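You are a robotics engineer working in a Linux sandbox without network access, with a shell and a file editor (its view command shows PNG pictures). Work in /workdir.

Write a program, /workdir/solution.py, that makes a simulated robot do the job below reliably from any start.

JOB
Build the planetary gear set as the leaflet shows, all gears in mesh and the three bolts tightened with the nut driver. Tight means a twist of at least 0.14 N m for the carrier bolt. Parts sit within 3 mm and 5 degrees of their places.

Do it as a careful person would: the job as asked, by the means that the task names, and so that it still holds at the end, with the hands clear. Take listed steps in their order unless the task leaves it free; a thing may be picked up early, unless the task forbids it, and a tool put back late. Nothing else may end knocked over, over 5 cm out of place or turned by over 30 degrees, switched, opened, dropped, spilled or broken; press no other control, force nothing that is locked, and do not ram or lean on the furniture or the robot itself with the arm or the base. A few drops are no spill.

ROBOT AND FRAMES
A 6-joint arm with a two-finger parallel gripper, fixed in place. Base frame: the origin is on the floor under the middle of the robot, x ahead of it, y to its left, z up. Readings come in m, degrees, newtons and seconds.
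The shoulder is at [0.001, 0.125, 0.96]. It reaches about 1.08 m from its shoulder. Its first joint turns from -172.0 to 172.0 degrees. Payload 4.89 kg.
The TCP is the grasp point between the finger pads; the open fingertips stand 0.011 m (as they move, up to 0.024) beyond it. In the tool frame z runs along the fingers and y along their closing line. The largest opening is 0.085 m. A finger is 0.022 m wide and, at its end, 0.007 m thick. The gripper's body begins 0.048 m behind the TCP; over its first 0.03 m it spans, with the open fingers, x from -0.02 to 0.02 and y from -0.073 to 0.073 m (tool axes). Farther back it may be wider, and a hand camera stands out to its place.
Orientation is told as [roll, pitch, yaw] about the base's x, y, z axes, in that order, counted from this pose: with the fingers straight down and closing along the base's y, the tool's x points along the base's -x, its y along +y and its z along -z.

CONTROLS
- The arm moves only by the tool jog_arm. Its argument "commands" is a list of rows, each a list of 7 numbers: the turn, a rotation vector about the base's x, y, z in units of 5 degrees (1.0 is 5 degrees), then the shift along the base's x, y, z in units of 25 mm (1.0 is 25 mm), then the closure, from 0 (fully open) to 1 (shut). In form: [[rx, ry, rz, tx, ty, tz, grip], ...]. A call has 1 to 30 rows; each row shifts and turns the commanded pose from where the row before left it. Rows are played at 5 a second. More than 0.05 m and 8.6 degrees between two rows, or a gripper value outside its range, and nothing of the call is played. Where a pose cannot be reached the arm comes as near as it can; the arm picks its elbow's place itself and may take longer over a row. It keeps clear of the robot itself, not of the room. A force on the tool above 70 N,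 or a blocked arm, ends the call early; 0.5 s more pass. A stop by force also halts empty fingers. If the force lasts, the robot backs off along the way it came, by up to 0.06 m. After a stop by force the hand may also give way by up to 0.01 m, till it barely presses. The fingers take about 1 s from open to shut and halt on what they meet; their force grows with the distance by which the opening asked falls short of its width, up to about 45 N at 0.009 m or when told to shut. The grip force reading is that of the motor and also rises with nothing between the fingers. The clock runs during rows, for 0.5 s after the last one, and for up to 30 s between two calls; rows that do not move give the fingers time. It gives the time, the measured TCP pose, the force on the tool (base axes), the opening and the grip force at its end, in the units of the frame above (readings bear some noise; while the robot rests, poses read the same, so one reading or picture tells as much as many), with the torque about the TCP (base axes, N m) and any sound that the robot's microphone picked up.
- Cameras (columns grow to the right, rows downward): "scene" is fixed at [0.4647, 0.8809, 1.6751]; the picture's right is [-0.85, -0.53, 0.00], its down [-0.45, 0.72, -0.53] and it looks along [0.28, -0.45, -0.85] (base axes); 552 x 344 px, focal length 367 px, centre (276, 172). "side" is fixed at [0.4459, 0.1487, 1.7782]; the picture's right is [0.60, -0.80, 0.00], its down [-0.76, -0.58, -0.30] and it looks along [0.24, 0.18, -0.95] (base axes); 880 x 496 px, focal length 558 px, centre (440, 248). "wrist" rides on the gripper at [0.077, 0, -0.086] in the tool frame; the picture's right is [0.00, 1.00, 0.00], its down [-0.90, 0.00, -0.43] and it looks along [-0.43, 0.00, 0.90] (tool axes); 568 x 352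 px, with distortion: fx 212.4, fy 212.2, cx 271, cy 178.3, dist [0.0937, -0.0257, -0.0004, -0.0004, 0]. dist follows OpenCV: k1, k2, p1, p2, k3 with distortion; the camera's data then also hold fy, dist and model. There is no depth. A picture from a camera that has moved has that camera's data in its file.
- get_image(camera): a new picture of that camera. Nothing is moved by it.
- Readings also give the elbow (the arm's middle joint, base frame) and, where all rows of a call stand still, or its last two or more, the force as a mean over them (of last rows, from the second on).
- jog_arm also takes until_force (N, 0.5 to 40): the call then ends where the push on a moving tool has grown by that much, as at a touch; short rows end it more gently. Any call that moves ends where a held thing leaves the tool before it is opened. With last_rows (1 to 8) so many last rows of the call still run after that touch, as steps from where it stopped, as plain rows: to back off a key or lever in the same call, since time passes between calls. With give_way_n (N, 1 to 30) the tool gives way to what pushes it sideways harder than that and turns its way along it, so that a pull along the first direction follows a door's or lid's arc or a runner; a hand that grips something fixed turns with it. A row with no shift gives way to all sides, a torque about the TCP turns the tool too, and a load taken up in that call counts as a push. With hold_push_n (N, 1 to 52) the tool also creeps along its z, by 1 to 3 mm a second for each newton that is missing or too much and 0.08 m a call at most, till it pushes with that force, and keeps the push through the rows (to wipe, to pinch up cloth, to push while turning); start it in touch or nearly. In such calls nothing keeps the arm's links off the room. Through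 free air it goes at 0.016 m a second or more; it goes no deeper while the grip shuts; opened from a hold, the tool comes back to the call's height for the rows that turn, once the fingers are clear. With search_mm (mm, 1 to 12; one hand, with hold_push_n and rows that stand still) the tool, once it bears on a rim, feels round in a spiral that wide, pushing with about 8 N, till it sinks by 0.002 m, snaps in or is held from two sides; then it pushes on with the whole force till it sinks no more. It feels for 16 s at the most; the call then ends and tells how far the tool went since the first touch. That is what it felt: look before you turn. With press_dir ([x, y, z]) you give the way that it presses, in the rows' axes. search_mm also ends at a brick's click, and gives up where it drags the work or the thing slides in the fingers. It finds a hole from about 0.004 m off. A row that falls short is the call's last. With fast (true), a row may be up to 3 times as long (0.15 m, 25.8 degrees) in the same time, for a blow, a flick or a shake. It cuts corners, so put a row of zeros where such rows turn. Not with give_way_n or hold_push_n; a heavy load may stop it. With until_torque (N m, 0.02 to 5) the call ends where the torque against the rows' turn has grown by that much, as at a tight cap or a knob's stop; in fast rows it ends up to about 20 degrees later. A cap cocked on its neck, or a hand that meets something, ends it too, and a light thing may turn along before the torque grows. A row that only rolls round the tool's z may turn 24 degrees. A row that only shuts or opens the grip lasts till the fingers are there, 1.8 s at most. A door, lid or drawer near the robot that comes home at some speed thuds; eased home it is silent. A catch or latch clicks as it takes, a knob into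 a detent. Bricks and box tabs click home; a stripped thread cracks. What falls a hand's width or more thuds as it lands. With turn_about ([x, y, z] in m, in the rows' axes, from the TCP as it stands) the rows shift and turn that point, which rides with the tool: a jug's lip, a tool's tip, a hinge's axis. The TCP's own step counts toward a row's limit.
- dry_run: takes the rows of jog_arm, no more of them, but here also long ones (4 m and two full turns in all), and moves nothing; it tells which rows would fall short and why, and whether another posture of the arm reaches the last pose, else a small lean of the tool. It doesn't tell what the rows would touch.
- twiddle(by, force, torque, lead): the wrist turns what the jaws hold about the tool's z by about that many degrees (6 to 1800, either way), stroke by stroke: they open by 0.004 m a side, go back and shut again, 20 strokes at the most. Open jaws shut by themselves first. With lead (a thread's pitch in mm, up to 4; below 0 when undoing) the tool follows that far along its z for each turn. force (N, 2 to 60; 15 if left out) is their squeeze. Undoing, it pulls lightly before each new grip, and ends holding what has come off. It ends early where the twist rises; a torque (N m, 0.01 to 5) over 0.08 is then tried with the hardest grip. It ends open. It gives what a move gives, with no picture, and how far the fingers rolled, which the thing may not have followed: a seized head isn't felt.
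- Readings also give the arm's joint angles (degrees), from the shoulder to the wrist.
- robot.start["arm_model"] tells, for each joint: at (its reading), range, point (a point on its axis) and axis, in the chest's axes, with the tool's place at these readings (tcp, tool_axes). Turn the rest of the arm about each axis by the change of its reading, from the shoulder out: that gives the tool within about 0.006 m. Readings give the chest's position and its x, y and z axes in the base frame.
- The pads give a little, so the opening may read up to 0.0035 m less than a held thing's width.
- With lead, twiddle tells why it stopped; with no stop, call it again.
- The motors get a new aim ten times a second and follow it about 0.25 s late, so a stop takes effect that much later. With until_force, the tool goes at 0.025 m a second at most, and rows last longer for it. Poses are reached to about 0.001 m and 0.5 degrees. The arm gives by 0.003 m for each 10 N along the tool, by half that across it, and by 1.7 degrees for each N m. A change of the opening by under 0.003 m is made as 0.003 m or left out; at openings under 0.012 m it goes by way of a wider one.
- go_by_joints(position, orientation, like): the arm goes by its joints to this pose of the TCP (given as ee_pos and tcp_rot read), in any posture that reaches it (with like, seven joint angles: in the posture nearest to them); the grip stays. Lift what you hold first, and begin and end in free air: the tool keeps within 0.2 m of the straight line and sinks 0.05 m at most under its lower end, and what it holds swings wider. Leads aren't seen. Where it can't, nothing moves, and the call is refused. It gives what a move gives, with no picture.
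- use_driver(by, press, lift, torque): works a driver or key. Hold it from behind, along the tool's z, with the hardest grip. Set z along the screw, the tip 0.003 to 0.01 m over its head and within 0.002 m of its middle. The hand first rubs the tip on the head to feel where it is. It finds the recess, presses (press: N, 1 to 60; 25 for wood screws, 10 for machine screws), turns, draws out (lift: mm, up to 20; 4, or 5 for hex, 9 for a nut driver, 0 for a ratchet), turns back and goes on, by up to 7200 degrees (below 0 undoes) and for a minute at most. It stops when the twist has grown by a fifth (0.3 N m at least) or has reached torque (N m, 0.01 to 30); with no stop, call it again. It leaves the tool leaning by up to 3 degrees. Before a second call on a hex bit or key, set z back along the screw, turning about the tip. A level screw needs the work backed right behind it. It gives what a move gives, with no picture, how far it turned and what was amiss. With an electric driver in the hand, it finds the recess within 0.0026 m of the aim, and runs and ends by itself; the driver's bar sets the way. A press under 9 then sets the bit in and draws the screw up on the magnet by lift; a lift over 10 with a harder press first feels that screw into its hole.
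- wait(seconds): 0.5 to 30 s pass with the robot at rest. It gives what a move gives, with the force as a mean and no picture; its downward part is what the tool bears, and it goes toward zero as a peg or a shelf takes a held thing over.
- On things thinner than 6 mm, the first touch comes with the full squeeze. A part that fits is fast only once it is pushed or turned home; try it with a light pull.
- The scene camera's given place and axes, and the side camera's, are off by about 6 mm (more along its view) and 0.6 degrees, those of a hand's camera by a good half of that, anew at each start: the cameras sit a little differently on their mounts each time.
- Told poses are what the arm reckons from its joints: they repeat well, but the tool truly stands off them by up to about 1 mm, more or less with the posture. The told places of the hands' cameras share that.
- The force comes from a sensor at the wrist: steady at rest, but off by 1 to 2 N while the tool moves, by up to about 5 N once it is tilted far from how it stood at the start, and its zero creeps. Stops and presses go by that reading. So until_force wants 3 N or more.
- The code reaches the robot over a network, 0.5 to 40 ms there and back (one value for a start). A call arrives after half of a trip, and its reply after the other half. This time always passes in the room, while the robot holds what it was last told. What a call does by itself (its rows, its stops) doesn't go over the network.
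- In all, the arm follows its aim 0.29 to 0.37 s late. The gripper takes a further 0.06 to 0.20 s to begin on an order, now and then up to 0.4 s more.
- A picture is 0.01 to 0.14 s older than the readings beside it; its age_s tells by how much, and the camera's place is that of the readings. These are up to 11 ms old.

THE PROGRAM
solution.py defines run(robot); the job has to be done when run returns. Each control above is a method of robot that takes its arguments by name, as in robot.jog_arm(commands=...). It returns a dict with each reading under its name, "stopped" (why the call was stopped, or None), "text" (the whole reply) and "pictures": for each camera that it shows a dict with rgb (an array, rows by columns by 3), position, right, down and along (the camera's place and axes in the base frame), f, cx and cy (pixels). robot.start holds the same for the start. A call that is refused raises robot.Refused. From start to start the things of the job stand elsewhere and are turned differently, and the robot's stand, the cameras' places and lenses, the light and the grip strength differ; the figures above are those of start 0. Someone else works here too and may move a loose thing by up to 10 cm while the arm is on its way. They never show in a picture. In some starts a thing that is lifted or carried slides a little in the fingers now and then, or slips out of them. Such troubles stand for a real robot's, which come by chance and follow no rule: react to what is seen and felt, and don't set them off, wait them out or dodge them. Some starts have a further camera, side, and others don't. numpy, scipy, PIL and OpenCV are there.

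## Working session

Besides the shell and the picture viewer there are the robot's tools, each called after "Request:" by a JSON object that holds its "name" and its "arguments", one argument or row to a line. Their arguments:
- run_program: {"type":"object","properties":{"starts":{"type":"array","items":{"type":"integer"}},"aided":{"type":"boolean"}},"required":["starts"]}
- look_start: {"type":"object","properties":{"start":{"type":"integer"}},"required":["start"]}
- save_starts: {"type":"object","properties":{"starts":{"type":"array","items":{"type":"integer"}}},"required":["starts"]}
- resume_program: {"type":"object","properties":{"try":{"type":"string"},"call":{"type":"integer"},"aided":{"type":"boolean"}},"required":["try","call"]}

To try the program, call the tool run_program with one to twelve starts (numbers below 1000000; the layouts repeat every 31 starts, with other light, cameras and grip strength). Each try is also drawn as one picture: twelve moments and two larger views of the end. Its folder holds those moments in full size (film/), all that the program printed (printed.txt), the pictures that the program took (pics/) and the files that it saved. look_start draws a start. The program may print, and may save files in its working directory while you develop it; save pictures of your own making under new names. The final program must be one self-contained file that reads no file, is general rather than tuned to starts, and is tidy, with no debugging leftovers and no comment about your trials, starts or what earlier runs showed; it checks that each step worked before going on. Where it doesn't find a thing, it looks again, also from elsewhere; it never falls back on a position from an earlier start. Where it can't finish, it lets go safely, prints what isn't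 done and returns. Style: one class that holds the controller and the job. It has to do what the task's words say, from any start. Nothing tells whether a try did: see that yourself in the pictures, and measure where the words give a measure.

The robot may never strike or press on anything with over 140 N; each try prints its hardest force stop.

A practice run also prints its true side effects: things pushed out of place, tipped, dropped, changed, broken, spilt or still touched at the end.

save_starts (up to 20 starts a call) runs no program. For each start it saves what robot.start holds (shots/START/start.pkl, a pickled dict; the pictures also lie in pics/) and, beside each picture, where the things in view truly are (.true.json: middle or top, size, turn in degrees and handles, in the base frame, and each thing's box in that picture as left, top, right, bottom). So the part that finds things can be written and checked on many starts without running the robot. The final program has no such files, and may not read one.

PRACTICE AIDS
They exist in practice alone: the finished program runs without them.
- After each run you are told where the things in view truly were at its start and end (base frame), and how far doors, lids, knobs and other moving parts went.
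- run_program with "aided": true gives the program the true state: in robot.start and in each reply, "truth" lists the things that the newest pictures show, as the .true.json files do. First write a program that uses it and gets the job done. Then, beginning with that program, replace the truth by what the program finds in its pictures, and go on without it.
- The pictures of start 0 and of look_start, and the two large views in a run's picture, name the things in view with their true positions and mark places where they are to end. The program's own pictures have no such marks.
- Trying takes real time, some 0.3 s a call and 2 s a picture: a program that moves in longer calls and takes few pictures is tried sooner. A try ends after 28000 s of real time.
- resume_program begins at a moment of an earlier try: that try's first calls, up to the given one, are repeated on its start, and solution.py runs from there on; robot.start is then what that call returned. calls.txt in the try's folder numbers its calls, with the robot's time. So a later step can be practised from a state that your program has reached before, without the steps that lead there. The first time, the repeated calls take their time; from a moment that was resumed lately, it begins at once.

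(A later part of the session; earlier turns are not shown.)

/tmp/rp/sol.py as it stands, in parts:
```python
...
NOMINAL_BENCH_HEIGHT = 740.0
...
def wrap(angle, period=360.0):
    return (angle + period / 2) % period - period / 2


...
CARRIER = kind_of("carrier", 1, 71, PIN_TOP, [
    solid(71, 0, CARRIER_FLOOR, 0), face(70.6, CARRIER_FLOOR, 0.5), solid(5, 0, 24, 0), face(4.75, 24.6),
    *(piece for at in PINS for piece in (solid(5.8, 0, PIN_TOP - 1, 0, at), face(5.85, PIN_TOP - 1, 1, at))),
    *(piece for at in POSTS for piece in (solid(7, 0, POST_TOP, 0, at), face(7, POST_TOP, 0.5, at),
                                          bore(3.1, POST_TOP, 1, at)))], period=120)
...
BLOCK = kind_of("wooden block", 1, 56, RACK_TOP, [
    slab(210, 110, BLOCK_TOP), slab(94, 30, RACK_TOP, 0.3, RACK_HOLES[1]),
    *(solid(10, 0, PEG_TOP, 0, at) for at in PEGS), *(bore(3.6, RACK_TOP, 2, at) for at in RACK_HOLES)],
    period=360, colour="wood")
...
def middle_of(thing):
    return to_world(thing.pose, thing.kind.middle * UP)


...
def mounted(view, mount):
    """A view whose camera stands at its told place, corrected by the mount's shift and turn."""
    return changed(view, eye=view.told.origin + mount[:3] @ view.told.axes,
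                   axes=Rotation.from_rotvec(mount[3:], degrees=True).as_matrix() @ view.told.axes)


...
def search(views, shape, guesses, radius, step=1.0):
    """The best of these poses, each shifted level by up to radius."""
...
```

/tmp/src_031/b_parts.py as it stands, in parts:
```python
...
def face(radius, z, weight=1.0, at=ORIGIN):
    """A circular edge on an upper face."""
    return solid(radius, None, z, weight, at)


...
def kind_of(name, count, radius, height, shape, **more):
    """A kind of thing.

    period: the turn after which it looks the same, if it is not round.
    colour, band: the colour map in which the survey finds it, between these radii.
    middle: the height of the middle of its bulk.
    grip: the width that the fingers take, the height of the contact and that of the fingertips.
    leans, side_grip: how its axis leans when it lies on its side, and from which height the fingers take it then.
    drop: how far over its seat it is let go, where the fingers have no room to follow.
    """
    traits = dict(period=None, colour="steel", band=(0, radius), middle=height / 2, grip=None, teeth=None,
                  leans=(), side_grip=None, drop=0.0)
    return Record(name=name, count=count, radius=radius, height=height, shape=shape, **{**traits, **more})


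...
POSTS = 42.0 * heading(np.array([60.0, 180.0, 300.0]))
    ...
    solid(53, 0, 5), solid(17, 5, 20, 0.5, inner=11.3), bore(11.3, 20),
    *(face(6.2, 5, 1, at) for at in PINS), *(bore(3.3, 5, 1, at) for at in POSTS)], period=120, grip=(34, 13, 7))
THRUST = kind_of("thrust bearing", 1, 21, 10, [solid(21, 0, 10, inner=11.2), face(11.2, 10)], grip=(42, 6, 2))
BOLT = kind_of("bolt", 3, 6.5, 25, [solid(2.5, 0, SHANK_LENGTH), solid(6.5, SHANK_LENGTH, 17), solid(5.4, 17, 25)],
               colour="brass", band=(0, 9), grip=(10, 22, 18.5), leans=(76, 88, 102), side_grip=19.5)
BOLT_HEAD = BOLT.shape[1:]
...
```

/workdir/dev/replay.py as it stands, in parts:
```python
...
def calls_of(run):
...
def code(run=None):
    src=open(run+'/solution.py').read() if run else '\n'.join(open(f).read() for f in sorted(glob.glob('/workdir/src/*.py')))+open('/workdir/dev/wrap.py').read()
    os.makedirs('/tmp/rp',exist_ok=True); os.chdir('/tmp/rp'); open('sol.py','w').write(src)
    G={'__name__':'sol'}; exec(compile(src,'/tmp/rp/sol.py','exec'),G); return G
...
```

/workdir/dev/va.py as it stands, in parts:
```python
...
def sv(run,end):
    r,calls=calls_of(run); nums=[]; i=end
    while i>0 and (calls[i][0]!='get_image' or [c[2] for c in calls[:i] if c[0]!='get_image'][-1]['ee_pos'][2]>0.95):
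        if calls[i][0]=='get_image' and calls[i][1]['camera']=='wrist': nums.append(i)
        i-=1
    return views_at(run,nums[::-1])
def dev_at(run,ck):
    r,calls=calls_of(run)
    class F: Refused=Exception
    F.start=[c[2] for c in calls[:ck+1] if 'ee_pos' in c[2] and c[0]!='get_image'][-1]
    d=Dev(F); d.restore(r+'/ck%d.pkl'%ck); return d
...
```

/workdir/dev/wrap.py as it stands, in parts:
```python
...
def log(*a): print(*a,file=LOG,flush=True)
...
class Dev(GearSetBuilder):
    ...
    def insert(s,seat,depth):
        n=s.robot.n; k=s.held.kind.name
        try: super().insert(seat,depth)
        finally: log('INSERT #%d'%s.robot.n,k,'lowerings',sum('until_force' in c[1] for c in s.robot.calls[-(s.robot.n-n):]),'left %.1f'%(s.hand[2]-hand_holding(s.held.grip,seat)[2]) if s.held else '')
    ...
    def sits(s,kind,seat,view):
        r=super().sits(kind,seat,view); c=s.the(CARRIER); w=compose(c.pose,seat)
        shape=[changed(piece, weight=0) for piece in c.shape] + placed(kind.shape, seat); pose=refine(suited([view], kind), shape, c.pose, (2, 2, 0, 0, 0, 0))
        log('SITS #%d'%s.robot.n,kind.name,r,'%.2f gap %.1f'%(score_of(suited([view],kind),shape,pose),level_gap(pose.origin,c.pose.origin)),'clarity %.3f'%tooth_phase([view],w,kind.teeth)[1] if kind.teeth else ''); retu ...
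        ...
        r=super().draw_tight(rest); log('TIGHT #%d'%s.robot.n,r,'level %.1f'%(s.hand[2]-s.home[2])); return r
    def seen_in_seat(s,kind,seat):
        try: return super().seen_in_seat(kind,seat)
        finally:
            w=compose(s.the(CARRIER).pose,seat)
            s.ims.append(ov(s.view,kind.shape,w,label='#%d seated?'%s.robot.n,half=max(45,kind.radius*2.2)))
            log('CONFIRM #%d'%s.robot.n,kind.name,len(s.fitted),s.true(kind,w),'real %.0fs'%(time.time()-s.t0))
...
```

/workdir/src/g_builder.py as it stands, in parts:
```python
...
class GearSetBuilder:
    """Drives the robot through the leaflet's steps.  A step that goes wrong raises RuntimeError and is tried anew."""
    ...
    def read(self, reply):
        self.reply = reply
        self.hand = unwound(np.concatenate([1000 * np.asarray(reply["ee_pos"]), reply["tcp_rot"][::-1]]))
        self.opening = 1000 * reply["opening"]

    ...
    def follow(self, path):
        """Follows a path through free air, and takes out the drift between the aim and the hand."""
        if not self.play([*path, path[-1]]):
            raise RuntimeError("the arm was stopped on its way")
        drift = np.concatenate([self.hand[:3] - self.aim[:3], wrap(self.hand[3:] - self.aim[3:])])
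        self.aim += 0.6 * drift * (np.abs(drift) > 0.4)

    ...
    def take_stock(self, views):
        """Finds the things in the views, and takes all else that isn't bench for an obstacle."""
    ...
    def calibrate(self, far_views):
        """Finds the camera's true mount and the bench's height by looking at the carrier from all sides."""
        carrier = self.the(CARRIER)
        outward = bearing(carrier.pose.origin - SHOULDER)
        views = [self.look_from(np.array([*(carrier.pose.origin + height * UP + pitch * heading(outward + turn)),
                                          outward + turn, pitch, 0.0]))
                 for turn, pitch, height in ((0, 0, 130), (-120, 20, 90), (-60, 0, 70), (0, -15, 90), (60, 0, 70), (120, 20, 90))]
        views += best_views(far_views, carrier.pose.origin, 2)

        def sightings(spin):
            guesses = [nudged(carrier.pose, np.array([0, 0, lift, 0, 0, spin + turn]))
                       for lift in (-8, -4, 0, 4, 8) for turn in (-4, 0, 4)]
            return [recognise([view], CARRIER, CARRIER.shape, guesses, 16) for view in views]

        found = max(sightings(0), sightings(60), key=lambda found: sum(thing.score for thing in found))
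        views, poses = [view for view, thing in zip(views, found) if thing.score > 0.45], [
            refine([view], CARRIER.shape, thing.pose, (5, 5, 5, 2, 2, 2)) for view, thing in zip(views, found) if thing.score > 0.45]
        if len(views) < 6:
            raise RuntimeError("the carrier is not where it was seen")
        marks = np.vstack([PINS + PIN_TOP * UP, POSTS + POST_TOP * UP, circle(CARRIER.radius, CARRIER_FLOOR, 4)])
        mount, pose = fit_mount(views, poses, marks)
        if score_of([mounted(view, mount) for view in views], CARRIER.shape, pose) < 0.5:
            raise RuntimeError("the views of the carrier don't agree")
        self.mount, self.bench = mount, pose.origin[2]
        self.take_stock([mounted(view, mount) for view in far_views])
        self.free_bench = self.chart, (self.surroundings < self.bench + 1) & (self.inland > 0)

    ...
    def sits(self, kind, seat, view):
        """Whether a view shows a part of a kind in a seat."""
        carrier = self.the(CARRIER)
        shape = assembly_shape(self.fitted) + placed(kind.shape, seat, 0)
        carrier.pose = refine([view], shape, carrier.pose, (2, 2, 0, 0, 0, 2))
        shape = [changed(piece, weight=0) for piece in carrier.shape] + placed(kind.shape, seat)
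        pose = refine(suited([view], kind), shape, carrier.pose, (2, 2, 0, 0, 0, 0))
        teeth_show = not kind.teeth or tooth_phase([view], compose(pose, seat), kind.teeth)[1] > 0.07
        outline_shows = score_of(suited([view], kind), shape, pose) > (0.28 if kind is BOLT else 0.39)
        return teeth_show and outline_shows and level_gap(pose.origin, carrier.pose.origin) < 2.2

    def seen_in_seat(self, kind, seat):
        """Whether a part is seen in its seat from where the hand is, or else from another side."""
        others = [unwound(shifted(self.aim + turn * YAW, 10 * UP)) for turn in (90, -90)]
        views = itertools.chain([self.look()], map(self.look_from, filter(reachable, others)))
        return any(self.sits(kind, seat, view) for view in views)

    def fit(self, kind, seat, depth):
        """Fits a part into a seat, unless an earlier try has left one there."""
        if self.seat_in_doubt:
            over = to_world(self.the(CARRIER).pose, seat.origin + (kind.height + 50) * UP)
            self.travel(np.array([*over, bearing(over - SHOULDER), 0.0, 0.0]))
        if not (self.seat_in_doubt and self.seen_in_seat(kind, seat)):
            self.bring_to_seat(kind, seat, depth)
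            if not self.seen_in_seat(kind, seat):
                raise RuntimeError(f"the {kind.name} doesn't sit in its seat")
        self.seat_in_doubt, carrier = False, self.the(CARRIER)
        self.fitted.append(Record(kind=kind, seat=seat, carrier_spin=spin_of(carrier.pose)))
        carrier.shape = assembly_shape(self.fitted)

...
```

```bash
cd /workdir && python3 - <<'E'
import sys
sys.path.insert(0,'dev'); from ed import *
p='src/b_parts.py'
sub(p,'''    drop: how far over its seat it is let go, where the fingers have no room to follow.
''','''    drop: how far over its seat it is let go, where the fingers have no room to follow.
    seated_score: the least score with which it counts as seen in its seat.
''')
sub(p,"leans=(), side_grip=None, drop=0.0)","leans=(), side_grip=None, drop=0.0, seated_score=0.39)")
sub(p,"period=120, grip=(34, 13, 7))","\n    period=120, grip=(34, 13, 7), seated_score=0.5)")
sub(p,"for at in POSTS)], \n","for at in POSTS)],\n")
sub(p,"face(11.2, 10)], grip=(42, 6, 2))","face(11.2, 10)],\n                 grip=(42, 6, 2), seated_score=0.54)")
sub(p,"side_grip=19.5)","side_grip=19.5, seated_score=0.28)")
p='src/g_builder.py'
sub(p,"kind.teeth)[1] > 0.07","kind.teeth)[1] > 0.05")
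sub(p,"> (0.28 if kind is BOLT else 0.39)","> kind.seated_score")
sub(p,'''    def seen_in_seat(self, kind, seat):
        """Whether a part is seen in its seat from where the hand is, or else from another side."""
''','''    def seen_in_seat(self, kind, seat, times):
        """Whether a part is seen in its seat so many times, from where the hand is and from two other sides."""
''')
sub(p,"return any(self.sits(kind, seat, view) for view in views)","return times in itertools.accumulate(int(self.sits(kind, seat, view)) for view in views)")
sub(p,"self.seat_in_doubt and self.seen_in_seat(kind, seat))","self.seat_in_doubt and self.seen_in_seat(kind, seat, 2))")
sub(p,"if not self.seen_in_seat(kind, seat):","if not self.seen_in_seat(kind, seat, 1):")
p='dev/wrap.py'
sub(p,"def seen_in_seat(s,kind,seat):\n        try: return super().seen_in_seat(kind,seat)","def seen_in_seat(s,kind,seat,n):\n        try: return super().seen_in_seat(kind,seat,n)")
E
grep "STOCK\|TRUTH" runs/036_start222/log.txt | head -3 | cut -c1-1300; cat dev/pre.py; cat dev/key.sh
```

```text
STOCK #29 14 views; wooden block 0.23 [581 611 756] L0; carrier plate 0.76 [736 743 758] L0; ring gear 0.53 [740 225 757] L0; nut driver 0.52 [704  56 826] L0; driver's stand 0.16 [709  53 754] L0; thrust bearing 0.65 [482  22 748] L0; planet gear 0.53 [564 149 751] L0; planet gear 0.51 [476 306 750] L0; planet gear 0.48 [552 274 749] L0; sun gear 0.37 [819 494 756] L0; bronze washer 0.55 [607 585 759] L0; bronze washer 0.53 [601 539 761] L0; bronze washer 0.51 [608 635 759] L0; bronze washer 0.33 [610 690 751] L0; bolt 0.50 [541 346 754] L0; needle bearing 0.43 [510 449 750] L0; needle bearing 0.36 [678 632 750] L0; needle bearing 0.35 [573 760 749] L92; needle bearing 0.33 [531 512 758] L100; needle bearing 0.26 [753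 402 749] L0; bolt 0.22 [582 711 756] L69
TRUTH [('t carrier', [649, 415, 757], 0), ('st washer', [613, 684, 759], 0), ('st washer', [612, 636, 759], 0), ('st washer', [611, 588, 759], 0), ('st washer', [609, 540, 759], 0), ('e bearing', [496, 593, 749], 0), ('anet gear', [568, 150, 749], 0), ('e bearing', [679, 633, 749], 0), ('anet gear', [557, 278, 749], 0), ('e bearing', [516, 451, 749], 0), ('anet gear', [480, 308, 749], 0), ('sun gear', [818, 492, 768], 0), ('ring gear', [748, 230, 756], 0), ('ier plate', [741, 747, 750], 0), ('t bearing', [488, 25, 745], 0), ('rier bolt', [547, 358, 747], 90)]
STOCK #65 16 views; wooden block 0.28 [576 610 754] L0; carrier plate 0.77 [735 740 762] L0; ring gear 0.57 [743 225 758] L0; carrier 0.20 [645 411 758] L0; nut driver 0.57 [703  57 830] L0; thrust bearing 0.62 [481  25 750] L0; planet gear 0.57 [553 271 751] L0; planet gear 0.54 [478 304 752] L0; planet gear 0.53 [565 147 751] L0; sun gear 0.44 [821 490 756] L0; bronze washer 0.54 [603 538 761] L0; bronze washer 0.54 [610 583 758] L0; bronze washer 0.50 [611 634 757] L0; bronze washer 0.40 [613 686 752] L0; needle bearing 0.52 [512 446 753] L0; needle bearing 0.42 [493 585 749] L0; bolt 0.41 [541 346 755] L0; needle bearing 0.35 [680 630 751] L0; bolt 0.35 [575 758 749] L100; bolt 0.26 [532 570 756] L67; needle bearing 0.26 [753 402 748] L0; needle bearing 0.23 [531 512 759] L99
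import sys; sys.path.insert(0,'/workdir/dev')
from replay import *
G=code(); globals().update(G); exec(open('/workdir/dev/va.py').read())
grep -v '^   #' /workdir/runs/$1/log.txt | awk -v a=$2 -v b=$3 'match($0,/#[0-9]+/){n=substr($0,RSTART+1,RLENGTH-1)+0} n>=a&&n<=b' | grep -v '^TRUTH\|^STOCK\|^CK' | sed -e 's/  */ /g' -e 's/real.*//' -e 's/MEASURE/M/' -e 's/RuntimeError//' | cut -c1-${4:-150}
```

```bash
cd /workdir && grep -h CALIB runs/03[26]_*/log.txt; cat dev/va.py dev/replay.py; for r in runs/0{29,30,31,32,36}_*; do grep STOCK $r/log.txt | head -1 | grep -o "carrier 0\.[0-9]*" ; done | tr '\n' ' ' | sed 's/carrier//g'
```

```text
CALIBRATED [-2.25  1.87  5.66 -0.05 -0.64 -0.18] 739.4525842070597
CALIBRATED [ 2.88 -2.96  1.57  0.25  0.23  0.06] 739.7280478342103
CALIBRATED [ 5.78  4.1   5.83  0.03 -0.01  0.02] 740.09966993804
CALIBRATED [ 1.28  2.63 -2.8   0.   -0.34 -0.13] 739.3252040599273
CALIBRATED [-0.87  2.69 -4.37  0.15  0.26 -0.08] 739.004084546491
CALIBRATED [ 1.05 -0.58  3.76  0.41  0.    0.06] 738.4671448276483
CALIBRATED [-0.85  5.22  0.52 -0.09 -0.53  0.16] 739.1180507418716
CALIBRATED [ 2.67 -0.87 -1.37 -0.27  0.06  0.28] 740.2584518554482
CALIBRATED [ 2.76  2.57 -7.5  -0.2  -0.   -0.13] 739.6462255555837
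CALIBRATED [ 1.83  2.35 12.26  0.06  0.03  0.03] 740.0643418402797
CALIBRATED [ 2.48 -2.03 -5.07 -0.08 -0.14 -0.26] 739.985832801714
CALIBRATED [-1.13  1.51  1.47  0.49 -0.24 -0.21] 739.9496175675686
CALIBRATED [ 0.45 -3.16 -5.59  0.42 -0.17  0.22] 740.2487941688701
CALIBRATED [ 0.62  1.77 -0.27  0.46 -0.05  0.25] 739.5498485300386
CALIBRATED [ 1.28 -1.26  2.28  0.17  0.02 -0.18] 740.1832458481842
CALIBRATED [-0.3   0.22  1.24 -0.03  0.16 -0.33] 739.2101776276885
def views_at(run,nums):
    run,calls=calls_of(run); mount=pickle.load(open(run+'/mount.pkl','rb')); out=[]
    for n in nums:
        st=[c[2] for c in calls[:n] if 'ee_pos' in c[2] and c[0]!='get_image'][-1]; r=with_rgb(calls[n][2])
        hand=np.r_[np.array(st['ee_pos'])*1000,st['tcp_rot'][::-1]]; tool=hand_frame(hand); P=gripper(round(st['opening']*1000))
        v=hidden(make_view(r['pictures']['wrist'],mount),[to_world(tool,p) for p in P.fingers+P.linkage]); out.append(changed(v,tool=tool,truth=r.get('truth'),opening=st['opening']*1000))
    return out
def sv(run,end):
    r,calls=calls_of(run); nums=[]; i=end
    while i>0 and (calls[i][0]!='get_image' or [c[2] for c in calls[:i] if c[0]!='get_image'][-1]['ee_pos'][2]>0.95):
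        if calls[i][0]=='get_image' and calls[i][1]['camera']=='wrist': nums.append(i)
        i-=1
    return views_at(run,nums[::-1])
def dev_at(run,ck):
    r,calls=calls_of(run)
    class F: Refused=Exception
    F.start=[c[2] for c in calls[:ck+1] if 'ee_pos' in c[2] and c[0]!='get_image'][-1]
    d=Dev(F); d.restore(r+'/ck%d.pkl'%ck); return d
def grid(ims,n,path='/tmp/o.png'):
    ims=list(ims)
    while len(ims)%n: ims.append(ims[0]*0)
    cv2.imwrite(path,np.vstack([np.hstack(ims[i:i+n]) for i in range(0,len(ims),n)]))
"""replay(run, upto=None, own=False) -> (G, d): plays recorded replies into the current code."""
import sys,os,glob,pickle,traceback,numpy as np
from PIL import Image
class End(BaseException): pass
import functools
@functools.lru_cache(None)
def calls_of(run):
    run=sorted(glob.glob('/workdir/runs/'+run+'*'),key=len)[0]
    calls=pickle.load(open(run+'/calls.pkl','rb'))
    files=sorted(glob.glob(run+'/pics/*_wrist.png'),key=lambda f:int(os.path.basename(f).split('_')[0]))
    i=0
    for name,k,r in calls:
        if r['pictures']:
            if 'wrist' in r['pictures']: stem=files[i][:-len('wrist.png')]; i+=1
            for c,p in r['pictures'].items(): p['file']=stem+c+'.png'
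    return run,calls
def with_rgb(r):
    for p in r['pictures'].values(): p['rgb']=np.array(Image.open(p['file']).convert('RGB')) if os.path.exists(p['file']) else None
    return r
class Fake:
    class Refused(Exception): pass
    def __init__(s,calls,upto): s.calls=calls; s.i=0; s.start=with_rgb(calls[0][2]); s.upto=upto or len(calls)-1
    def __getattr__(s,name):
        def g(**k):
            s.i+=1
            if s.i>s.upto: print('END at',s.i,name); raise End()
            n,k0,r=s.calls[s.i]
            if n!=name: print('DIVERGED at',s.i,name,n); raise End()
            return with_rgb(r)
        return g
def code(run=None):
    src=open(run+'/solution.py').read() if run else '\n'.join(open(f).read() for f in sorted(glob.glob('/workdir/src/*.py')))+open('/workdir/dev/wrap.py').read()
    os.makedirs('/tmp/rp',exist_ok=True); os.chdir('/tmp/rp'); open('sol.py','w').write(src)
    G={'__name__':'sol'}; exec(compile(src,'/tmp/rp/sol.py','exec'),G); return G
def replay(run,upto=None,own=False,main=None):
    run,calls=calls_of(run); G=code(run if own else None)
    d=G['Dev'](Fake(calls,upto)); G['frames']=[]
    try: (main or G['main'])(d)
    except BaseException as e:
        if not isinstance(e,End): traceback.print_exc(limit=-3)
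        tb=e.__traceback__; G['frames']={}
        while tb: G['frames'][tb.tb_frame.f_code.co_name]=tb.tb_frame.f_locals; tb=tb.tb_next
    return G,d
 0.77  0.72  0.73  0.67  0.69  0.70  0.71  0.75  0.62  0.75  0.71  0.75  0.69  0.65  0.63  0.30  0.64  0.71  0.68  0.61  0.71  0.64  0.51  0.65  0.64  0.75  0.55  0.66  0.41  0.72  0.77  0.70  0.27  0.59  0.71  0.33  0.78  0.66  0.74 
```

```bash
cd /workdir && cat src/c_vision.py
```

```text
# ---------------------------------------------------------------- pictures

def project(view, points):
    """Pixel positions of points of the base frame."""
    local = (points - view.eye) @ view.axes.T
    depth = np.maximum(local[..., 2], 1.0)
    x, y = local[..., 0] / depth, local[..., 1] / depth
    k1, k2, p1, p2, k3 = view.dist
    r2 = np.minimum(x * x + y * y, 3.0)
    gain = 1 + r2 * (k1 + r2 * (k2 + r2 * k3))
    u = x * gain + 2 * p1 * x * y + p2 * (r2 + 2 * x * x)
    v = y * gain + 2 * p2 * x * y + p1 * (r2 + 2 * y * y)
    return np.stack([view.cx + view.fx * u, view.cy + view.fy * v], axis=-1)


def sample(image, pixels, outside=0.0):
    """Interpolated values of an image at pixel positions."""
    where = [pixels[..., 1], pixels[..., 0]]
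    if image.ndim == 2:
        return ndimage.map_coordinates(image, where, order=1, cval=outside)
    return np.stack([sample(image[..., k], pixels, outside) for k in range(image.shape[2])], axis=-1)


def mounted(view, mount):
    """A view whose camera stands at its told place, corrected by the mount's shift and turn."""
    return changed(view, eye=view.told.origin + mount[:3] @ view.told.axes,
                   axes=Rotation.from_rotvec(mount[3:], degrees=True).as_matrix() @ view.told.axes)


def edges_of(image):
    """An image with its grain and a field whose complex values hold twice the angle of its edges."""
    slope = (cv2.Sobel(image, cv2.CV_32F, 1, 0) + 1j * cv2.Sobel(image, cv2.CV_32F, 0, 1)) / 8
    power = (np.abs(slope) ** 2).sum(axis=2)
    grain = float(np.sqrt(np.median(power))) + 0.3
    field = (slope ** 2).sum(axis=2) / (power + (2.5 * grain) ** 2)
    return dict(image=image, grain=grain, edges=field.astype(np.complex64))


def make_view(picture, mount):
    """A picture with its camera, its colour ratios against the green bench and its edges."""
    left, _, right = np.linalg.svd([picture["right"], picture["down"], picture["along"]])
    image = cv2.GaussianBlur(picture["rgb"].astype(np.float32), (0, 0), 0.7)
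    logs = np.log(image + 8)
    red, blue, light = logs[..., 0] - logs[..., 1], logs[..., 2] - logs[..., 1], logs.mean(axis=2)
    green = (red < -0.08) & (blue < 0) & (red + blue < -0.25)
    red, blue = (ratio - (np.median(ratio[green]) if green.any() else -0.25) for ratio in (red, blue))
    view = Record(
        told=frame(1000 * np.asarray(picture["position"]), left @ right),
        fx=picture["f"], fy=picture.get("fy", picture["f"]), cx=picture["cx"], cy=picture["cy"],
        dist=picture.get("dist", np.zeros(5)), red=red, blue=blue, light=light,
        clear=np.pad(np.ones((len(red) - 4, len(red[0]) - 4), np.float32), 2), **edges_of(image))
    return mounted(view, mount)


def suited(views, kind):
    """The views with the edges that show a kind best: brass shows by its hue, and shadows have none."""
    if kind.colour != "brass":
        return views
    return [changed(view, **edges_of(np.dstack([25 * view.light, 100 * view.red, 60 * view.blue]))) for view in views]


def hidden(view, solids):
    """A copy of a view in which the outlines of these convex point sets count as unseen."""
    clear = view.clear.copy()
    for points in solids:
        hull = cv2.convexHull(np.clip(project(view, points), -4000, 4000).round().astype(np.int32))
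        cv2.fillConvexPoly(clear, hull, 0.0)
        cv2.polylines(clear, [hull], True, 0.0, 2)
    return changed(view, clear=clear)


def covered(points, eye, shape):
    """Which points the round pieces of a shape hide from an eye, all in the shape's frame."""
    hides = np.zeros(len(points), bool)
    rays = eye - points
    climbs = np.where(np.abs(rays[:, 2]) < 1e-6, 1e-6, rays[:, 2])
    for piece in shape:
        if piece.bottom is None or piece.radius is None:
            continue
        ends = (np.array([[piece.bottom + 0.3], [piece.top - 0.3]]) - points[:, 2]) / climbs
        enter, leave = np.clip(np.sort(ends, axis=0), 0, 1)
        starts, runs = (points - piece.middle)[:, :2], rays[:, :2]
        closest = np.clip(-(starts * runs).sum(axis=1) / ((runs ** 2).sum(axis=1) + 1e-9), enter, leave)
        near, first, last = (np.linalg.norm(starts + share[:, None] * runs, axis=1) for share in (closest, enter, leave))
        hides |= (leave > enter) & (near < piece.radius - 0.4) & (np.maximum(first, last) > piece.inner + 0.4)
    return hides


def outline(shape, pose, view):
    """The visible edges of a shape: points in its own frame, their pixels and their outward directions."""
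    eye = (view.eye - pose.origin) @ pose.axes
    rows = []
    for piece in (piece for piece in shape if piece.weight > 0):
        walled = piece.bottom is not None and piece.radius is not None
        for z, facing in ((piece.top, 1), (piece.bottom, -1))[:1 + walled]:
            points = piece.rim + z * UP
            face_seen = facing * (eye[2] - z) > 0
            wall_seen = ((eye - points) * piece.normals).sum(axis=1) > 0
            weights = np.where(wall_seen != face_seen, 1.0, 0.5 * face_seen) if walled else np.full(len(points), face_seen)
            rows.append((points, np.cross(UP, piece.normals), piece.normals,
                         np.full(len(points), piece.dark), weights * piece.weight))
        if walled:
            heights = np.arange(piece.bottom + 0.5, piece.top, 0.8)[:, None] * UP
            for side in np.outer([1, -1], unit(np.cross(UP, eye - piece.middle))):
                count = len(heights)
                rows.append((piece.middle + piece.radius * side + heights, np.tile(UP, (count, 1)),
                             np.tile(side, (count, 1)), np.zeros(count, bool), np.full(count, piece.weight)))
    columns = [np.concatenate(column) for column in zip(*rows)]
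    keep = (columns[-1] > 0) & ~covered(columns[0], eye, shape)
    points, tangents, normals, dark, weights = (column[keep] for column in columns)
    pixels, ahead, outward = project(view, to_world(pose, [points, points + 0.1 * tangents, points + 0.1 * normals]))
    across = unit(ahead - pixels)[:, ::-1] * [1, -1]
    across *= np.where((across * (outward - pixels)).sum(axis=1) < 0, -1, 1)[:, None]
    return Record(points=points, pixels=pixels, across=across, dark=dark, weights=weights)


def agreement(view, pixels, across, weights):
    """Mean agreement, from -1 to 1, of the picture's edges with model edges at these pixels."""
    height, width = view.clear.shape
    columns = np.clip(pixels[..., 0].round().astype(int), 0, width - 1)
    rows = np.clip(pixels[..., 1].round().astype(int), 0, height - 1)
    seen = view.clear[rows, columns] * weights
    match = (view.edges[rows, columns] * (across[:, 0] - 1j * across[:, 1]) ** 2).real
    return (match * seen).sum(axis=-1) / np.maximum(seen.sum(axis=-1), 0.35 * weights.sum() + 1e-9)


def search(views, shape, guesses, radius, step=1.0):
    """The best of these poses, each shifted level by up to radius."""
    ticks = np.arange(-int(radius / step), int(radius / step) + 1) * step
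    shifts = corners(ticks, ticks, (0,))
    shifts = shifts[np.linalg.norm(shifts, axis=1) <= radius]
    scores = np.zeros((len(guesses), len(shifts)))
    for (row, pose), view in itertools.product(enumerate(guesses), views):
        edges = outline(shape, pose, view)
        pixels = project(view, to_world(pose, edges.points) + shifts[:, None])
        scores[row] += agreement(view, pixels, edges.across, edges.weights)
    row, column = np.unravel_index(scores.argmax(), scores.shape)
    return frame(guesses[row].origin + shifts[column], guesses[row].axes)


def nearest_edges(view, edges, reach):
    """For each model point, the place of the picture's edge across it, and a weight."""
    ticks = np.arange(-reach - 1, reach + 1.01, 0.25)
    lines = edges.pixels[:, None] + ticks[:, None] * edges.across[:, None]
    profile = sample(view.image, lines)
    steps, ticks = profile[:, 6:] - profile[:, :-6], ticks[3:-3]
    strength = np.linalg.norm(steps, axis=2) * (~edges.dark[:, None] | (steps.sum(axis=2) > 0))
    peaks = (strength[:, 1:-1] >= strength[:, :-2]) & (strength[:, 1:-1] > strength[:, 2:])
    merit = peaks * strength[:, 1:-1] * np.exp(-0.5 * (ticks[1:-1] / (0.6 * reach)) ** 2)
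    rows, best = np.arange(len(merit)), merit.argmax(axis=1) + 1
    before, peak, after = (strength[rows, best + k] for k in (-1, 0, 1))
    offsets = ticks[best] + 0.125 * (before - after) / np.minimum(before - 2 * peak + after, -1e-6)
    usable = (merit.max(axis=1) > 0) & (sample(view.clear, lines).min(axis=1) > 0.99)
    weights = usable * edges.weights * np.clip(peak / (6 * view.grain) - 0.3, 0, 1)
    return edges.pixels + (usable * offsets)[:, None] * edges.across, weights


def score_of(views, shape, pose):
    """How well a shape fits some views, each of which counts by the share of the outline that it shows."""
    pairs = [(view, outline(shape, pose, view)) for view in views]
    return float(np.average([agreement(view, edges.pixels, edges.across, edges.weights) for view, edges in pairs],
                            weights=[0.01 + (sample(view.clear, edges.pixels) @ edges.weights) / (edges.weights.sum() + 1e-9)
                                     for view, edges in pairs]))


def refine(views, shape, pose, slack, pivot=None):
    """Fits a shape to the edges in some views.

    slack says how far the pose may be off: along x, y, z and about x, y, z.
    """
    def posed(change):
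        return nudged(pose, change * slack, pivot)

    def misses(change):
        moved = posed(change)
        return np.concatenate([((project(view, to_world(moved, edges.points)) - places) * edges.across).sum(axis=1)
                               for view, edges, (places, _) in zip(views, outlines, matches)])

    change = np.zeros(6)
    for reach in (2.5, 2.0, 1.5, 1.5):
        outlines = [outline(shape, posed(change), view) for view in views]
        matches = [nearest_edges(view, edges, reach) for view, edges in zip(views, outlines)]
        trust = np.concatenate([weights for _, weights in matches])
        errors = misses(change)
        slopes = np.stack([(misses(change + 0.01 * row) - errors) / 0.01 for row in np.eye(6)], axis=1)
        step = np.zeros(6)
        for _ in range(4):
            weighted = slopes.T * trust / (1 + ((errors + slopes @ step) / (0.25 * reach)) ** 2)
            step = -np.linalg.solve(weighted @ slopes + np.eye(6), weighted @ errors + change)
        change += step
    return posed(change)


def fit_mount(views, poses, marks):
    """The camera's true mount and a part's pose, from the poses at which it appears in several views."""
    pixels = [project(view, to_world(pose, marks)) for view, pose in zip(views, poses)]
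    level = frame(poses[0].origin, turned(spin_of(poses[0])))
    slack = np.array([8, 8, 8, 0.05, 0.05, 5, 4, 4, 5, 0.4, 0.4, 0.4])

    def misses(change):
        points = to_world(nudged(level, (change * slack)[:6]), marks)
        errors = [project(mounted(view, (change * slack)[6:]), points) - seen for view, seen in zip(views, pixels)]
        return np.concatenate([np.ravel(errors) / 0.5, change])

    change = optimize.least_squares(misses, np.zeros(12), loss="soft_l1").x * slack
    return change[6:], nudged(level, change[:6])


def tooth_phase(views, pose, teeth):
    """The angle of a gear's teeth about its axis, in its own frame, and how clearly they show."""
    angles = np.arange(720) * 0.5
    span = len(angles) // teeth.count
    total, seen = 0j, 1.0
    for view, radius in itertools.product(views, teeth.radii):
        pixels = project(view, to_world(pose, circle(radius, teeth.z, len(angles))))
        clear = ndimage.minimum_filter1d(sample(view.clear, pixels) > 0.99, span, mode="wrap")
        values = sample(view.light, pixels) + 1.5 * sample(view.red, pixels)
        values -= ndimage.uniform_filter1d(values, span, mode="wrap")
        total += (clear * values * np.exp(1j * np.radians(teeth.count * angles))).sum()
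        seen += clear.sum()
    return np.degrees(np.angle(total)) / teeth.count, abs(total) / seen
```

```bash
cd /workdir && python3 - <<'E'
import sys
sys.path.insert(0,'dev'); from ed import *
p='src/g_builder.py'
sub(p,'''by looking at the carrier from all sides."""
''','''by looking at the carrier from all sides.

        If the far views disagree about the carrier, the camera is first supposed to sit farther forward or back.
        """
        for depth in (9, -9, 0):
            if not any(thing.kind is CARRIER and thing.score > 0.4 for thing in self.things):
                self.take_stock([mounted(view, np.array([0, 0, depth, 0, 0, 0.0])) for view in far_views])
''')
sub(p,"for lift in (-8, -4, 0, 4, 8)","for lift in range(-12, 13, 4)")
E
cat > /tmp/t.py <<'E'
exec(open('/workdir/dev/pre.py').read())
import re,time
for run in ('036_start222','036_start221','036_start233'):
    r,calls=calls_of(run); n=int(re.search(r'STOCK #(\d+)',open(r+'/log.txt').read())[1])
    ck=min(int(f.split('ck')[-1][:-4]) for f in glob.glob(r+'/ck*.pkl'))
    V=sv(run,n)
    for depth in (0,9,-9):
        d=dev_at(run,ck); d.things=[]; d.bench=NOMINAL_BENCH_HEIGHT; t=time.time()
        GearSetBuilder.take_stock(d,[mounted(v,np.array([0,0,depth,0,0,0.])) for v in V])
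        print(run,depth,[(t.kind.name,round(t.score,2),middle_of(t).round()) for t in d.things if t.kind in (CARRIER,BLOCK)],round(time.time()-t))
print(NOMINAL_BENCH_HEIGHT)
E
python3 /tmp/t.py
```

```text
036_start222 0 [('wooden block', 0.23, array([582., 612., 756.])), ('carrier', 0.18, array([642., 408., 758.]))] 40
036_start222 9 [('wooden block', 0.85, array([581., 609., 757.])), ('carrier', 0.74, array([647., 412., 760.]))] 38
036_start222 -9 [('wooden block', 0.22, array([582., 614., 754.]))] 35
036_start221 0 [('wooden block', 0.6, array([593., 634., 748.])), ('carrier', 0.28, array([695., 431., 756.]))] 33
036_start221 9 [('wooden block', 0.31, array([597., 631., 755.])), ('carrier', 0.18, array([953., 587., 757.]))] 32
036_start221 -9 [('wooden block', 0.75, array([590., 631., 756.])), ('carrier', 0.63, array([693., 429., 758.]))] 37
036_start233 0 [('wooden block', 0.72, array([537., 656., 750.])), ('carrier', 0.33, array([674., 390., 755.]))] 36
036_start233 9 [('wooden block', 0.3, array([531., 651., 755.]))] 33
036_start233 -9 [('wooden block', 0.76, array([534., 652., 759.])), ('carrier', 0.65, array([671., 389., 762.]))] 34
740.0
```

```bash
cd /workdir && bash dev/key.sh 036_start232 70 260 190; echo; bash dev/key.sh 036_start232 480 720 170; grep -A1 "TROUBLE #\(79\|138\|198\) " runs/036_start232/log.txt | grep TRUTH | cut -c1-260
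```

```text
M #73 bronze washer 0.85 [569.86 469.36 758.95] moved [-0.01 0.27 -1.04] lean 0.0 spin 0.0 TRUE d=[-0.14 0.36 -0.05] tilt 0 
PICK #73 bronze washer fit cost 1.1 [569.86 469.36 778.68 48. 0. 0. ] 42
INJECT row 5 of 10
TROUBLE #79 ('the bronze washer slipped out of the fingers') in ['fit', 'bring_to_seat', 'views_over', 'look_from', 'travel', 'follow', 'play']
SITS #123 bronze washer False -0.04 gap 0.2 
SITS #125 bronze washer False 0.05 gap 0.3 
SITS #127 bronze washer False -0.02 gap 0.1 
CONFIRM #127 bronze washer 1 TRUE d=[21.74 35.76 -0.28] tilt 0 
M #132 bronze washer 0.88 [624.68 400.9 740.95] moved [-0.11 0.38 -0.47] lean 0.0 spin 0.0 TRUE d=[-0.32 0.9 -0.05] tilt 0 
PICK #132 bronze washer fit cost 21.0 [625.73 401.12 763.6 12. -8. 0. ] 42
TROUBLE #138 ('the fingers missed the bronze washer') in ['fit', 'bring_to_seat', 'take', 'p', 'pick', 'pick']
SITS #182 bronze washer False -0.03 gap 0.3 
SITS #184 bronze washer False 0.05 gap 0.4 
SITS #186 bronze washer False -0.03 gap 0.1 
CONFIRM #186 bronze washer 1 TRUE d=[21.66 35.72 -0.13] tilt 0 
M #192 bronze washer 0.87 [620.58 428.58 742.38] moved [0.41 0.08 0.86] lean 18.5 spin -34.9 TRUE d=[-0.42 0.58 1.38] tilt 0 
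PICK #192 bronze washer move cost 33.3 [620.58 428.58 762.29 169.13 0. 0. ] 42
TROUBLE #198 ('the fingers missed the bronze washer') in ['fit', 'bring_to_seat', 'take', 'p', 'pick', 'pick']
SITS #239 bronze washer False -0.04 gap 0.2 
SITS #241 bronze washer False 0.04 gap 0.3 
SITS #243 bronze washer False -0.02 gap 0.3 
CONFIRM #243 bronze washer 1 TRUE d=[21.7 35.47 -0.23] tilt 0 
M #248 bronze washer 0.86 [569.17 517.26 758.95] moved [ 0.01 0.24 -0.92] lean 0.0 spin 0.0 TRUE d=[-0.83 0.26 -0.05] tilt 0 
PICK #248 bronze washer fit cost 1.3 [569.17 517.26 778.68 60. 0. 0. ] 42
GRIP #257 bronze washer [-0.16 0.38 20.15] change [-0.2 0.39 0. ] [0. 0. 0.] score 0.91 TRUE d=[-0.33 1.32 -0.35] tilt 0 
M #257 carrier 0.75 [605.07 269.08 757.45] moved [-0.25 0.26 0.18] lean 0.0 spin 57.1 TRUE d=[-0.93 1.08 0.45] tilt 0 dyaw 0.1
INSERT #259 bronze washer lowerings 1 left 0.0

M #481 planet gear 0.77 [ 584.82 -188.1 748.95] moved [0.21 0.45 0.11] lean 0.0 spin -8.9 TRUE d=[-0.18 0.9 -0.05] tilt 0 dyaw 0.1
PICK #481 planet gear fit cost 0.0 [ 584.82 -188.1 765.94 -20.92 0. 0. ] 53.5
TROUBLE #487 ('the planet gear slipped out of the fingers') in ['fit', 'bring_to_seat', 'views_over', 'look_from', 'travel', 'follow', 'play']
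SITS #529 planet gear False 0.36 gap 0.2 clarity 0.007
SITS #531 planet gear False 0.29 gap 0.6 clarity 0.013
SITS #533 planet gear False 0.30 gap 0.5 clarity 0.005
CONFIRM #533 planet gear 9 TRUE d=[ 59.15 -38.98 -0.06] tilt 0 dyaw -0.1 
M #538 planet gear 0.77 [ 584.76 -188.56 748.95] moved [0.41 0.44 0.04] lean 0.0 spin -11.6 TRUE d=[ 0.76 1.44 -0.05] tilt 0 dyaw 0.4
PICK #538 planet gear fit cost 0.1 [ 584.76 -188.56 765.94 -23.61 0. 0. ] 53.5
TROUBLE #544 ('the planet gear slipped out of the fingers') in ['fit', 'bring_to_seat', 'views_over', 'look_from', 'travel', 'follow', 'play']
SITS #588 planet gear False 0.40 gap 0.5 clarity 0.006
SITS #590 planet gear False 0.30 gap 0.9 clarity 0.015
SITS #592 planet gear False 0.36 gap 0.7 clarity 0.007
CONFIRM #592 planet gear 9 TRUE d=[ 59.18 -38.89 -0.35] tilt 0 dyaw -0.0 
M #597 planet gear 0.76 [ 587.12 -194.92 748.95] moved [0.29 0.49 0.03] lean 0.0 spin -7.9 TRUE d=[ 0.12 1.08 -0.05] tilt 0 dyaw 0.1
PICK #597 planet gear fit cost 0.0 [ 587.12 -194.92 765.94 -19.93 0. 0. ] 53.5
TROUBLE #603 ('the planet gear slipped out of the fingers') in ['fit', 'bring_to_seat', 'views_over', 'look_from', 'travel', 'follow', 'play']
SITS #647 planet gear False 0.39 gap 0.5 clarity 0.006
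SITS #649 planet gear False 0.34 gap 0.8 clarity 0.009
SITS #651 planet gear False 0.35 gap 0.7 clarity 0.011
CONFIRM #651 planet gear 9 TRUE d=[ 59.18 -38.78 -0.14] tilt 0 dyaw -0.1 
TROUBLE #656 ('the planet gear is not where it was seen') in ['fit', 'bring_to_seat', 'take', 'approach', 'measure', 'measure']
SITS #696 planet gear False 0.45 gap 1.3 clarity 0.006
SITS #698 planet gear False 0.29 gap 0.9 clarity 0.010
SITS #700 planet gear False 0.33 gap 1.4 clarity 0.007
CONFIRM #700 planet gear 9 TRUE d=[ 58.94 -38.75 0.11] tilt 0 dyaw -0.2 
M #705 planet gear 0.77 [568.98 -79.75 748.95] moved [0.18 0.35 0.11] lean 0.0 spin -4.6 TRUE d=[-0.02 1.25 -0.05] tilt 0 dyaw 0.4
PICK #705 planet gear fit cost 0.1 [568.98 -79.75 765.94 -4.57 0. 0. ] 53.5
GRIP #714 planet gear [ 0.37 0.82 26.35] change [0.08 0.82 0. ] [0. 0. 0.] score 0.77 TRUE d=[-1.39 0.85 0.15] tilt 0 dyaw -0.4
M #714 carrier 0.70 [605.09 268.92 757.45] moved [-0.27 -0.16 -0.16] lean 0.0 spin 57.0 TRUE d=[-0.91 0.92 0.45] tilt 0 dyaw 0.0
INSERT #716 planet gear lowerings 1 left -0.4
SITS #719 planet gear True 0.74 gap 0.6 clarity 0.340
CONFIRM #719 planet gear 9 TRUE d=[-0.87 0.01 -0.05] tilt 0 dyaw 0.1 
TRUTH [('t carrier', [606, 268, 757], 0), ('st washer', [569, 565, 759], 0), ('st washer', [570, 517, 759], 0), ('st washer', [625, 400, 741], 0), ('st washer', [606, 268, 751], 0), ('e bearing', [431, 551, 749], 0), ('anet gear', [485, 326, 749], 0), ('e bear
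TRUTH [('t carrier', [606, 268, 757], 0), ('st washer', [569, 565, 759], 0), ('st washer', [570, 517, 759], 0), ('st washer', [621, 428, 741], 0), ('st washer', [606, 268, 751], 0), ('e bearing', [431, 551, 749], 0), ('anet gear', [485, 326, 749], 0), ('e bear
TRUTH [('t carrier', [606, 268, 757], 0), ('st washer', [569, 565, 759], 0), ('st washer', [570, 517, 759], 0), ('st washer', [621, 431, 741], 0), ('st washer', [606, 268, 751], 0), ('e bearing', [431, 551, 749], 0), ('anet gear', [485, 326, 749], 0), ('e bear
```

```bash
cd /workdir && cat dev/seg.sh; bash dev/seg.sh 036_start232 133 138 170; bash dev/seg.sh 036_start232 193 198 170; bash dev/seg.sh 036_start232 482 487 170; bash dev/seg.sh 036_start232 541 544 170; bash dev/seg.sh 036_start232 600 603 170; grep "INJECT" runs/036_start232/log.txt; bash dev/key.sh 036_start232 262 300 190
```

```text
#!/bin/bash
# seg.sh RUNDIRSUFFIX FROM TO : log lines between two call numbers, short
awk -v a=$2 -v b=$3 'match($0,/#[0-9]+/){n=substr($0,RSTART+1,RLENGTH-1)+0} n>=a&&n<=b' /workdir/runs/$1/log.txt | grep -v '^TRUTH\|^STOCK\|^CK' | sed -e 's/  */ /g' -e "s/{'until_force': /{/" -e 's/stopped in row/stop/' -e 's/t=[0-9]* //' -e 's/ jog / /' | cut -c1-${4:-170}
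 #133 1 [624.3 400.3 808.2] [12.3 -8.1 -0.2] F [0.4, -0.1, -0.7] M [0.0, 0.05, 0.02] op 42.4 0.0 
 #134 2 [625.8 401.2 808.2] [12.3 -8.1 -0.2] F [0.0, -0.7, -0.8] M [0.09, -0.01, 0.03] op 42.4 0.1 
 #135 16 {5.0} [626. 401. 764.] [12.3 -8.1 -0.2] F [0.4, -0.3, -0.4] M [0.03, 0.05, 0.02] op 42.4 0.0 
 #136 1 [625.9 400.7 766.6] [12.3 -8. -0.1] F [0.5, 0.2, 1.7] M [0.02, 0.03, 0.01] op 0.0 28.4 stop 1: the held thing left the tool 
 #137 1 [626. 400.6 765.8] [12.3 -8.1 -0.1] F [0.0, -0.4, -0.7] M [0.05, -0.02, 0.02] op 41.6 0.1 
 #138 4 [626.5 400.8 805.5] [12.3 -8.1 -0.1] F [0.1, -0.6, -1.4] M [0.07, -0.01, 0.01] op 41.6 0.2 
TROUBLE #138 RuntimeError('the fingers missed the bronze washer') in ['fit', 'bring_to_seat', 'take', 'p', 'pick', 'pick']
 #193 1 [620.5 428.8 807.1] [166.9 0.2 0.2] F [-0.8, 0.3, -0.5] M [-0.05, -0.12, 0.01] op 42.4 0.1 
 #194 2 [620.5 428.8 807.1] [169. 0.2 0.2] F [-0.5, 0.2, -0.7] M [-0.03, -0.06, 0.01] op 42.4 0.1 
 #195 16 {5.0} [621.1 429. 762.2] [169. 0.2 0.2] F [-0.2, 0.0, -0.3] M [0.0, 0.01, 0.02] op 42.4 0.1 
 #196 1 [621.5 429.3 765.6] [169.3 0.3 0. ] F [0.5, 0.9, 6.4] M [0.04, 0.05, -0.01] op 0.0 25.7 
 #197 1 [621.3 429.1 765.7] [169.3 0.2 0.2] F [-0.1, 0.0, -1.3] M [-0.01, -0.01, 0.01] op 42.0 0.2 
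 #198 4 [620.9 428.7 802. ] [169.3 0.2 0.1] F [0.0, 0.1, -1.4] M [-0.01, 0.01, -0.01] op 42.0 0.0 
TROUBLE #198 RuntimeError('the fingers missed the bronze washer') in ['fit', 'bring_to_seat', 'take', 'p', 'pick', 'pick']
 #482 1 [ 584.2 -189.1 810.9] [-23.9 -0.1 0.2] F [-0.3, 0.0, -0.5] M [0.02, -0.06, 0.01] op 53.6 0.0 
 #483 2 [ 584.3 -187.8 810.7] [-20.9 -0.1 0.2] F [0.1, 0.0, -0.5] M [0.02, 0.0, 0.0] op 53.6 0.0 
 #484 15 {5.0} [ 584.4 -187.8 766. ] [-20.9 -0.1 0.2] F [-0.3, 0.2, -0.5] M [-0.02, -0.05, 0.0] op 53.6 0.2 
 #485 1 [ 584.4 -187.8 766.1] [-20.9 -0.1 0.2] F [-0.2, 0.2, 0.0] M [-0.03, -0.03, -0.02] op 41.6 34.2 
 #486 3 [ 584.5 -187.7 780.7] [-20.9 0. 0.2] F [-0.1, 0.3, -2.7] M [-0.04, -0.03, -0.01] op 41.6 33.9 
 #487 20 [ 593.2 -149.6 830.3] [-19.4 -0.1 0.1] F [-0.5, -0.6, -1.3] M [0.11, -0.08, 0.0] op 0.0 11.9 stop 5: the held thing left the tool 
TROUBLE #487 RuntimeError('the planet gear slipped out of the fingers') in ['fit', 'bring_to_seat', 'views_over', 'look_from', 'travel', 'follow', 'play']
 #541 15 {5.0} [ 584.7 -189.2 766.3] [-23.4 -0.2 -0.1] F [-0.4, 0.5, -0.1] M [-0.05, -0.05, 0.0] op 53.2 0.0 
 #542 1 [ 584.7 -189.1 766.4] [-23.4 -0.2 0. ] F [-0.4, 0.2, 0.2] M [0.0, -0.03, 0.0] op 41.6 34.3 
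 #543 3 [ 584.3 -189.1 781.1] [-23.4 -0.2 0. ] F [-0.6, 0.2, -2.4] M [-0.02, -0.09, 0.0] op 41.6 34.6 
 #544 20 [ 592.1 -157.4 827.6] [-21.9 -0.2 -0.2] F [-0.2, -0.1, -0.8] M [0.03, -0.03, -0.02] op 0.0 26.4 stop 5: the held thing left the tool 
TROUBLE #544 RuntimeError('the planet gear slipped out of the fingers') in ['fit', 'bring_to_seat', 'views_over', 'look_from', 'travel', 'follow', 'play']
 #600 16 {5.0} [ 586.9 -195.1 766.4] [-19.8 -0.1 0.1] F [-0.3, -0.1, 0.1] M [0.03, -0.05, -0.02] op 53.2 0.2 
 #601 1 [ 586.8 -195.1 766.5] [-19.8 -0.1 0.1] F [-0.5, 0.2, 0.1] M [-0.05, -0.05, -0.01] op 41.6 33.7 
 #602 3 [ 586.9 -195.3 781.4] [-19.8 0. 0.1] F [-0.3, 0.2, -2.4] M [-0.03, -0.05, -0.02] op 41.6 34.0 
 #603 20 [618.1 -56.6 841.1] [-14.4 -0.1 0. ] F [-0.1, 0.1, -0.4] M [0.0, -0.03, -0.02] op 0.0 1.2 stop 8: the held thing left the tool 
TROUBLE #603 RuntimeError('the planet gear slipped out of the fingers') in ['fit', 'bring_to_seat', 'views_over', 'look_from', 'travel', 'follow', 'play']
INJECT PLAN [('nut driver', 0), ('needle bearing', 2), ('sun gear', 0), ('bronze washer', 1)]
INJECT row 5 of 10
INJECT row 2 of 12
INJECT row 2 of 8
INJECT row 0 of 20
SITS #262 bronze washer True 0.93 gap 0.7 
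CONFIRM #262 bronze washer 1 TRUE d=[-0.62 0.35 -0.05] tilt 0 
M #267 bronze washer 0.88 [568.32 565.62 758.95] moved [-0.01 0.65 -0.8 ] lean 0.0 spin 0.0 TRUE d=[-0.68 0.62 -0.05] tilt 0 
M #272 bronze washer 0.82 [568.53 565.3 758.95] moved [ 0.21 -0.32 0. ] lean 0.0 spin 0.0 TRUE d=[-0.47 0.3 -0.05] tilt 0 
PICK #272 bronze washer fit cost 2.0 [568.53 565.3 778.68 96. 0. 0. ] 42
GRIP #281 bronze washer [ 0.09 0.46 20.95] change [0.05 0.46 0. ] [0. 0. 0.] score 0.88 TRUE d=[0.48 0.32 0.25] tilt 0 
M #281 carrier 0.80 [605.13 269.1 757.45] moved [0.19 0.37 0. ] lean 0.0 spin 57.0 TRUE d=[-0.87 1.1 0.45] tilt 0 dyaw 0.0
INSERT #284 bronze washer lowerings 1 left -0.9
SITS #287 bronze washer True 0.94 gap 0.5 
CONFIRM #287 bronze washer 2 TRUE d=[ 0.21 0.34 -0.05] tilt 0 
M #294 bronze washer 0.96 [621.28 431.28 740.95] moved [ 0.23 0.33 -0.48] lean 0.0 spin 0.0 TRUE d=[ 0.28 0.28 -0.05] tilt 0 
PICK #294 bronze washer fit cost 12.8 [621.28 431.28 762.29 -0. 0. 0. ] 42
```

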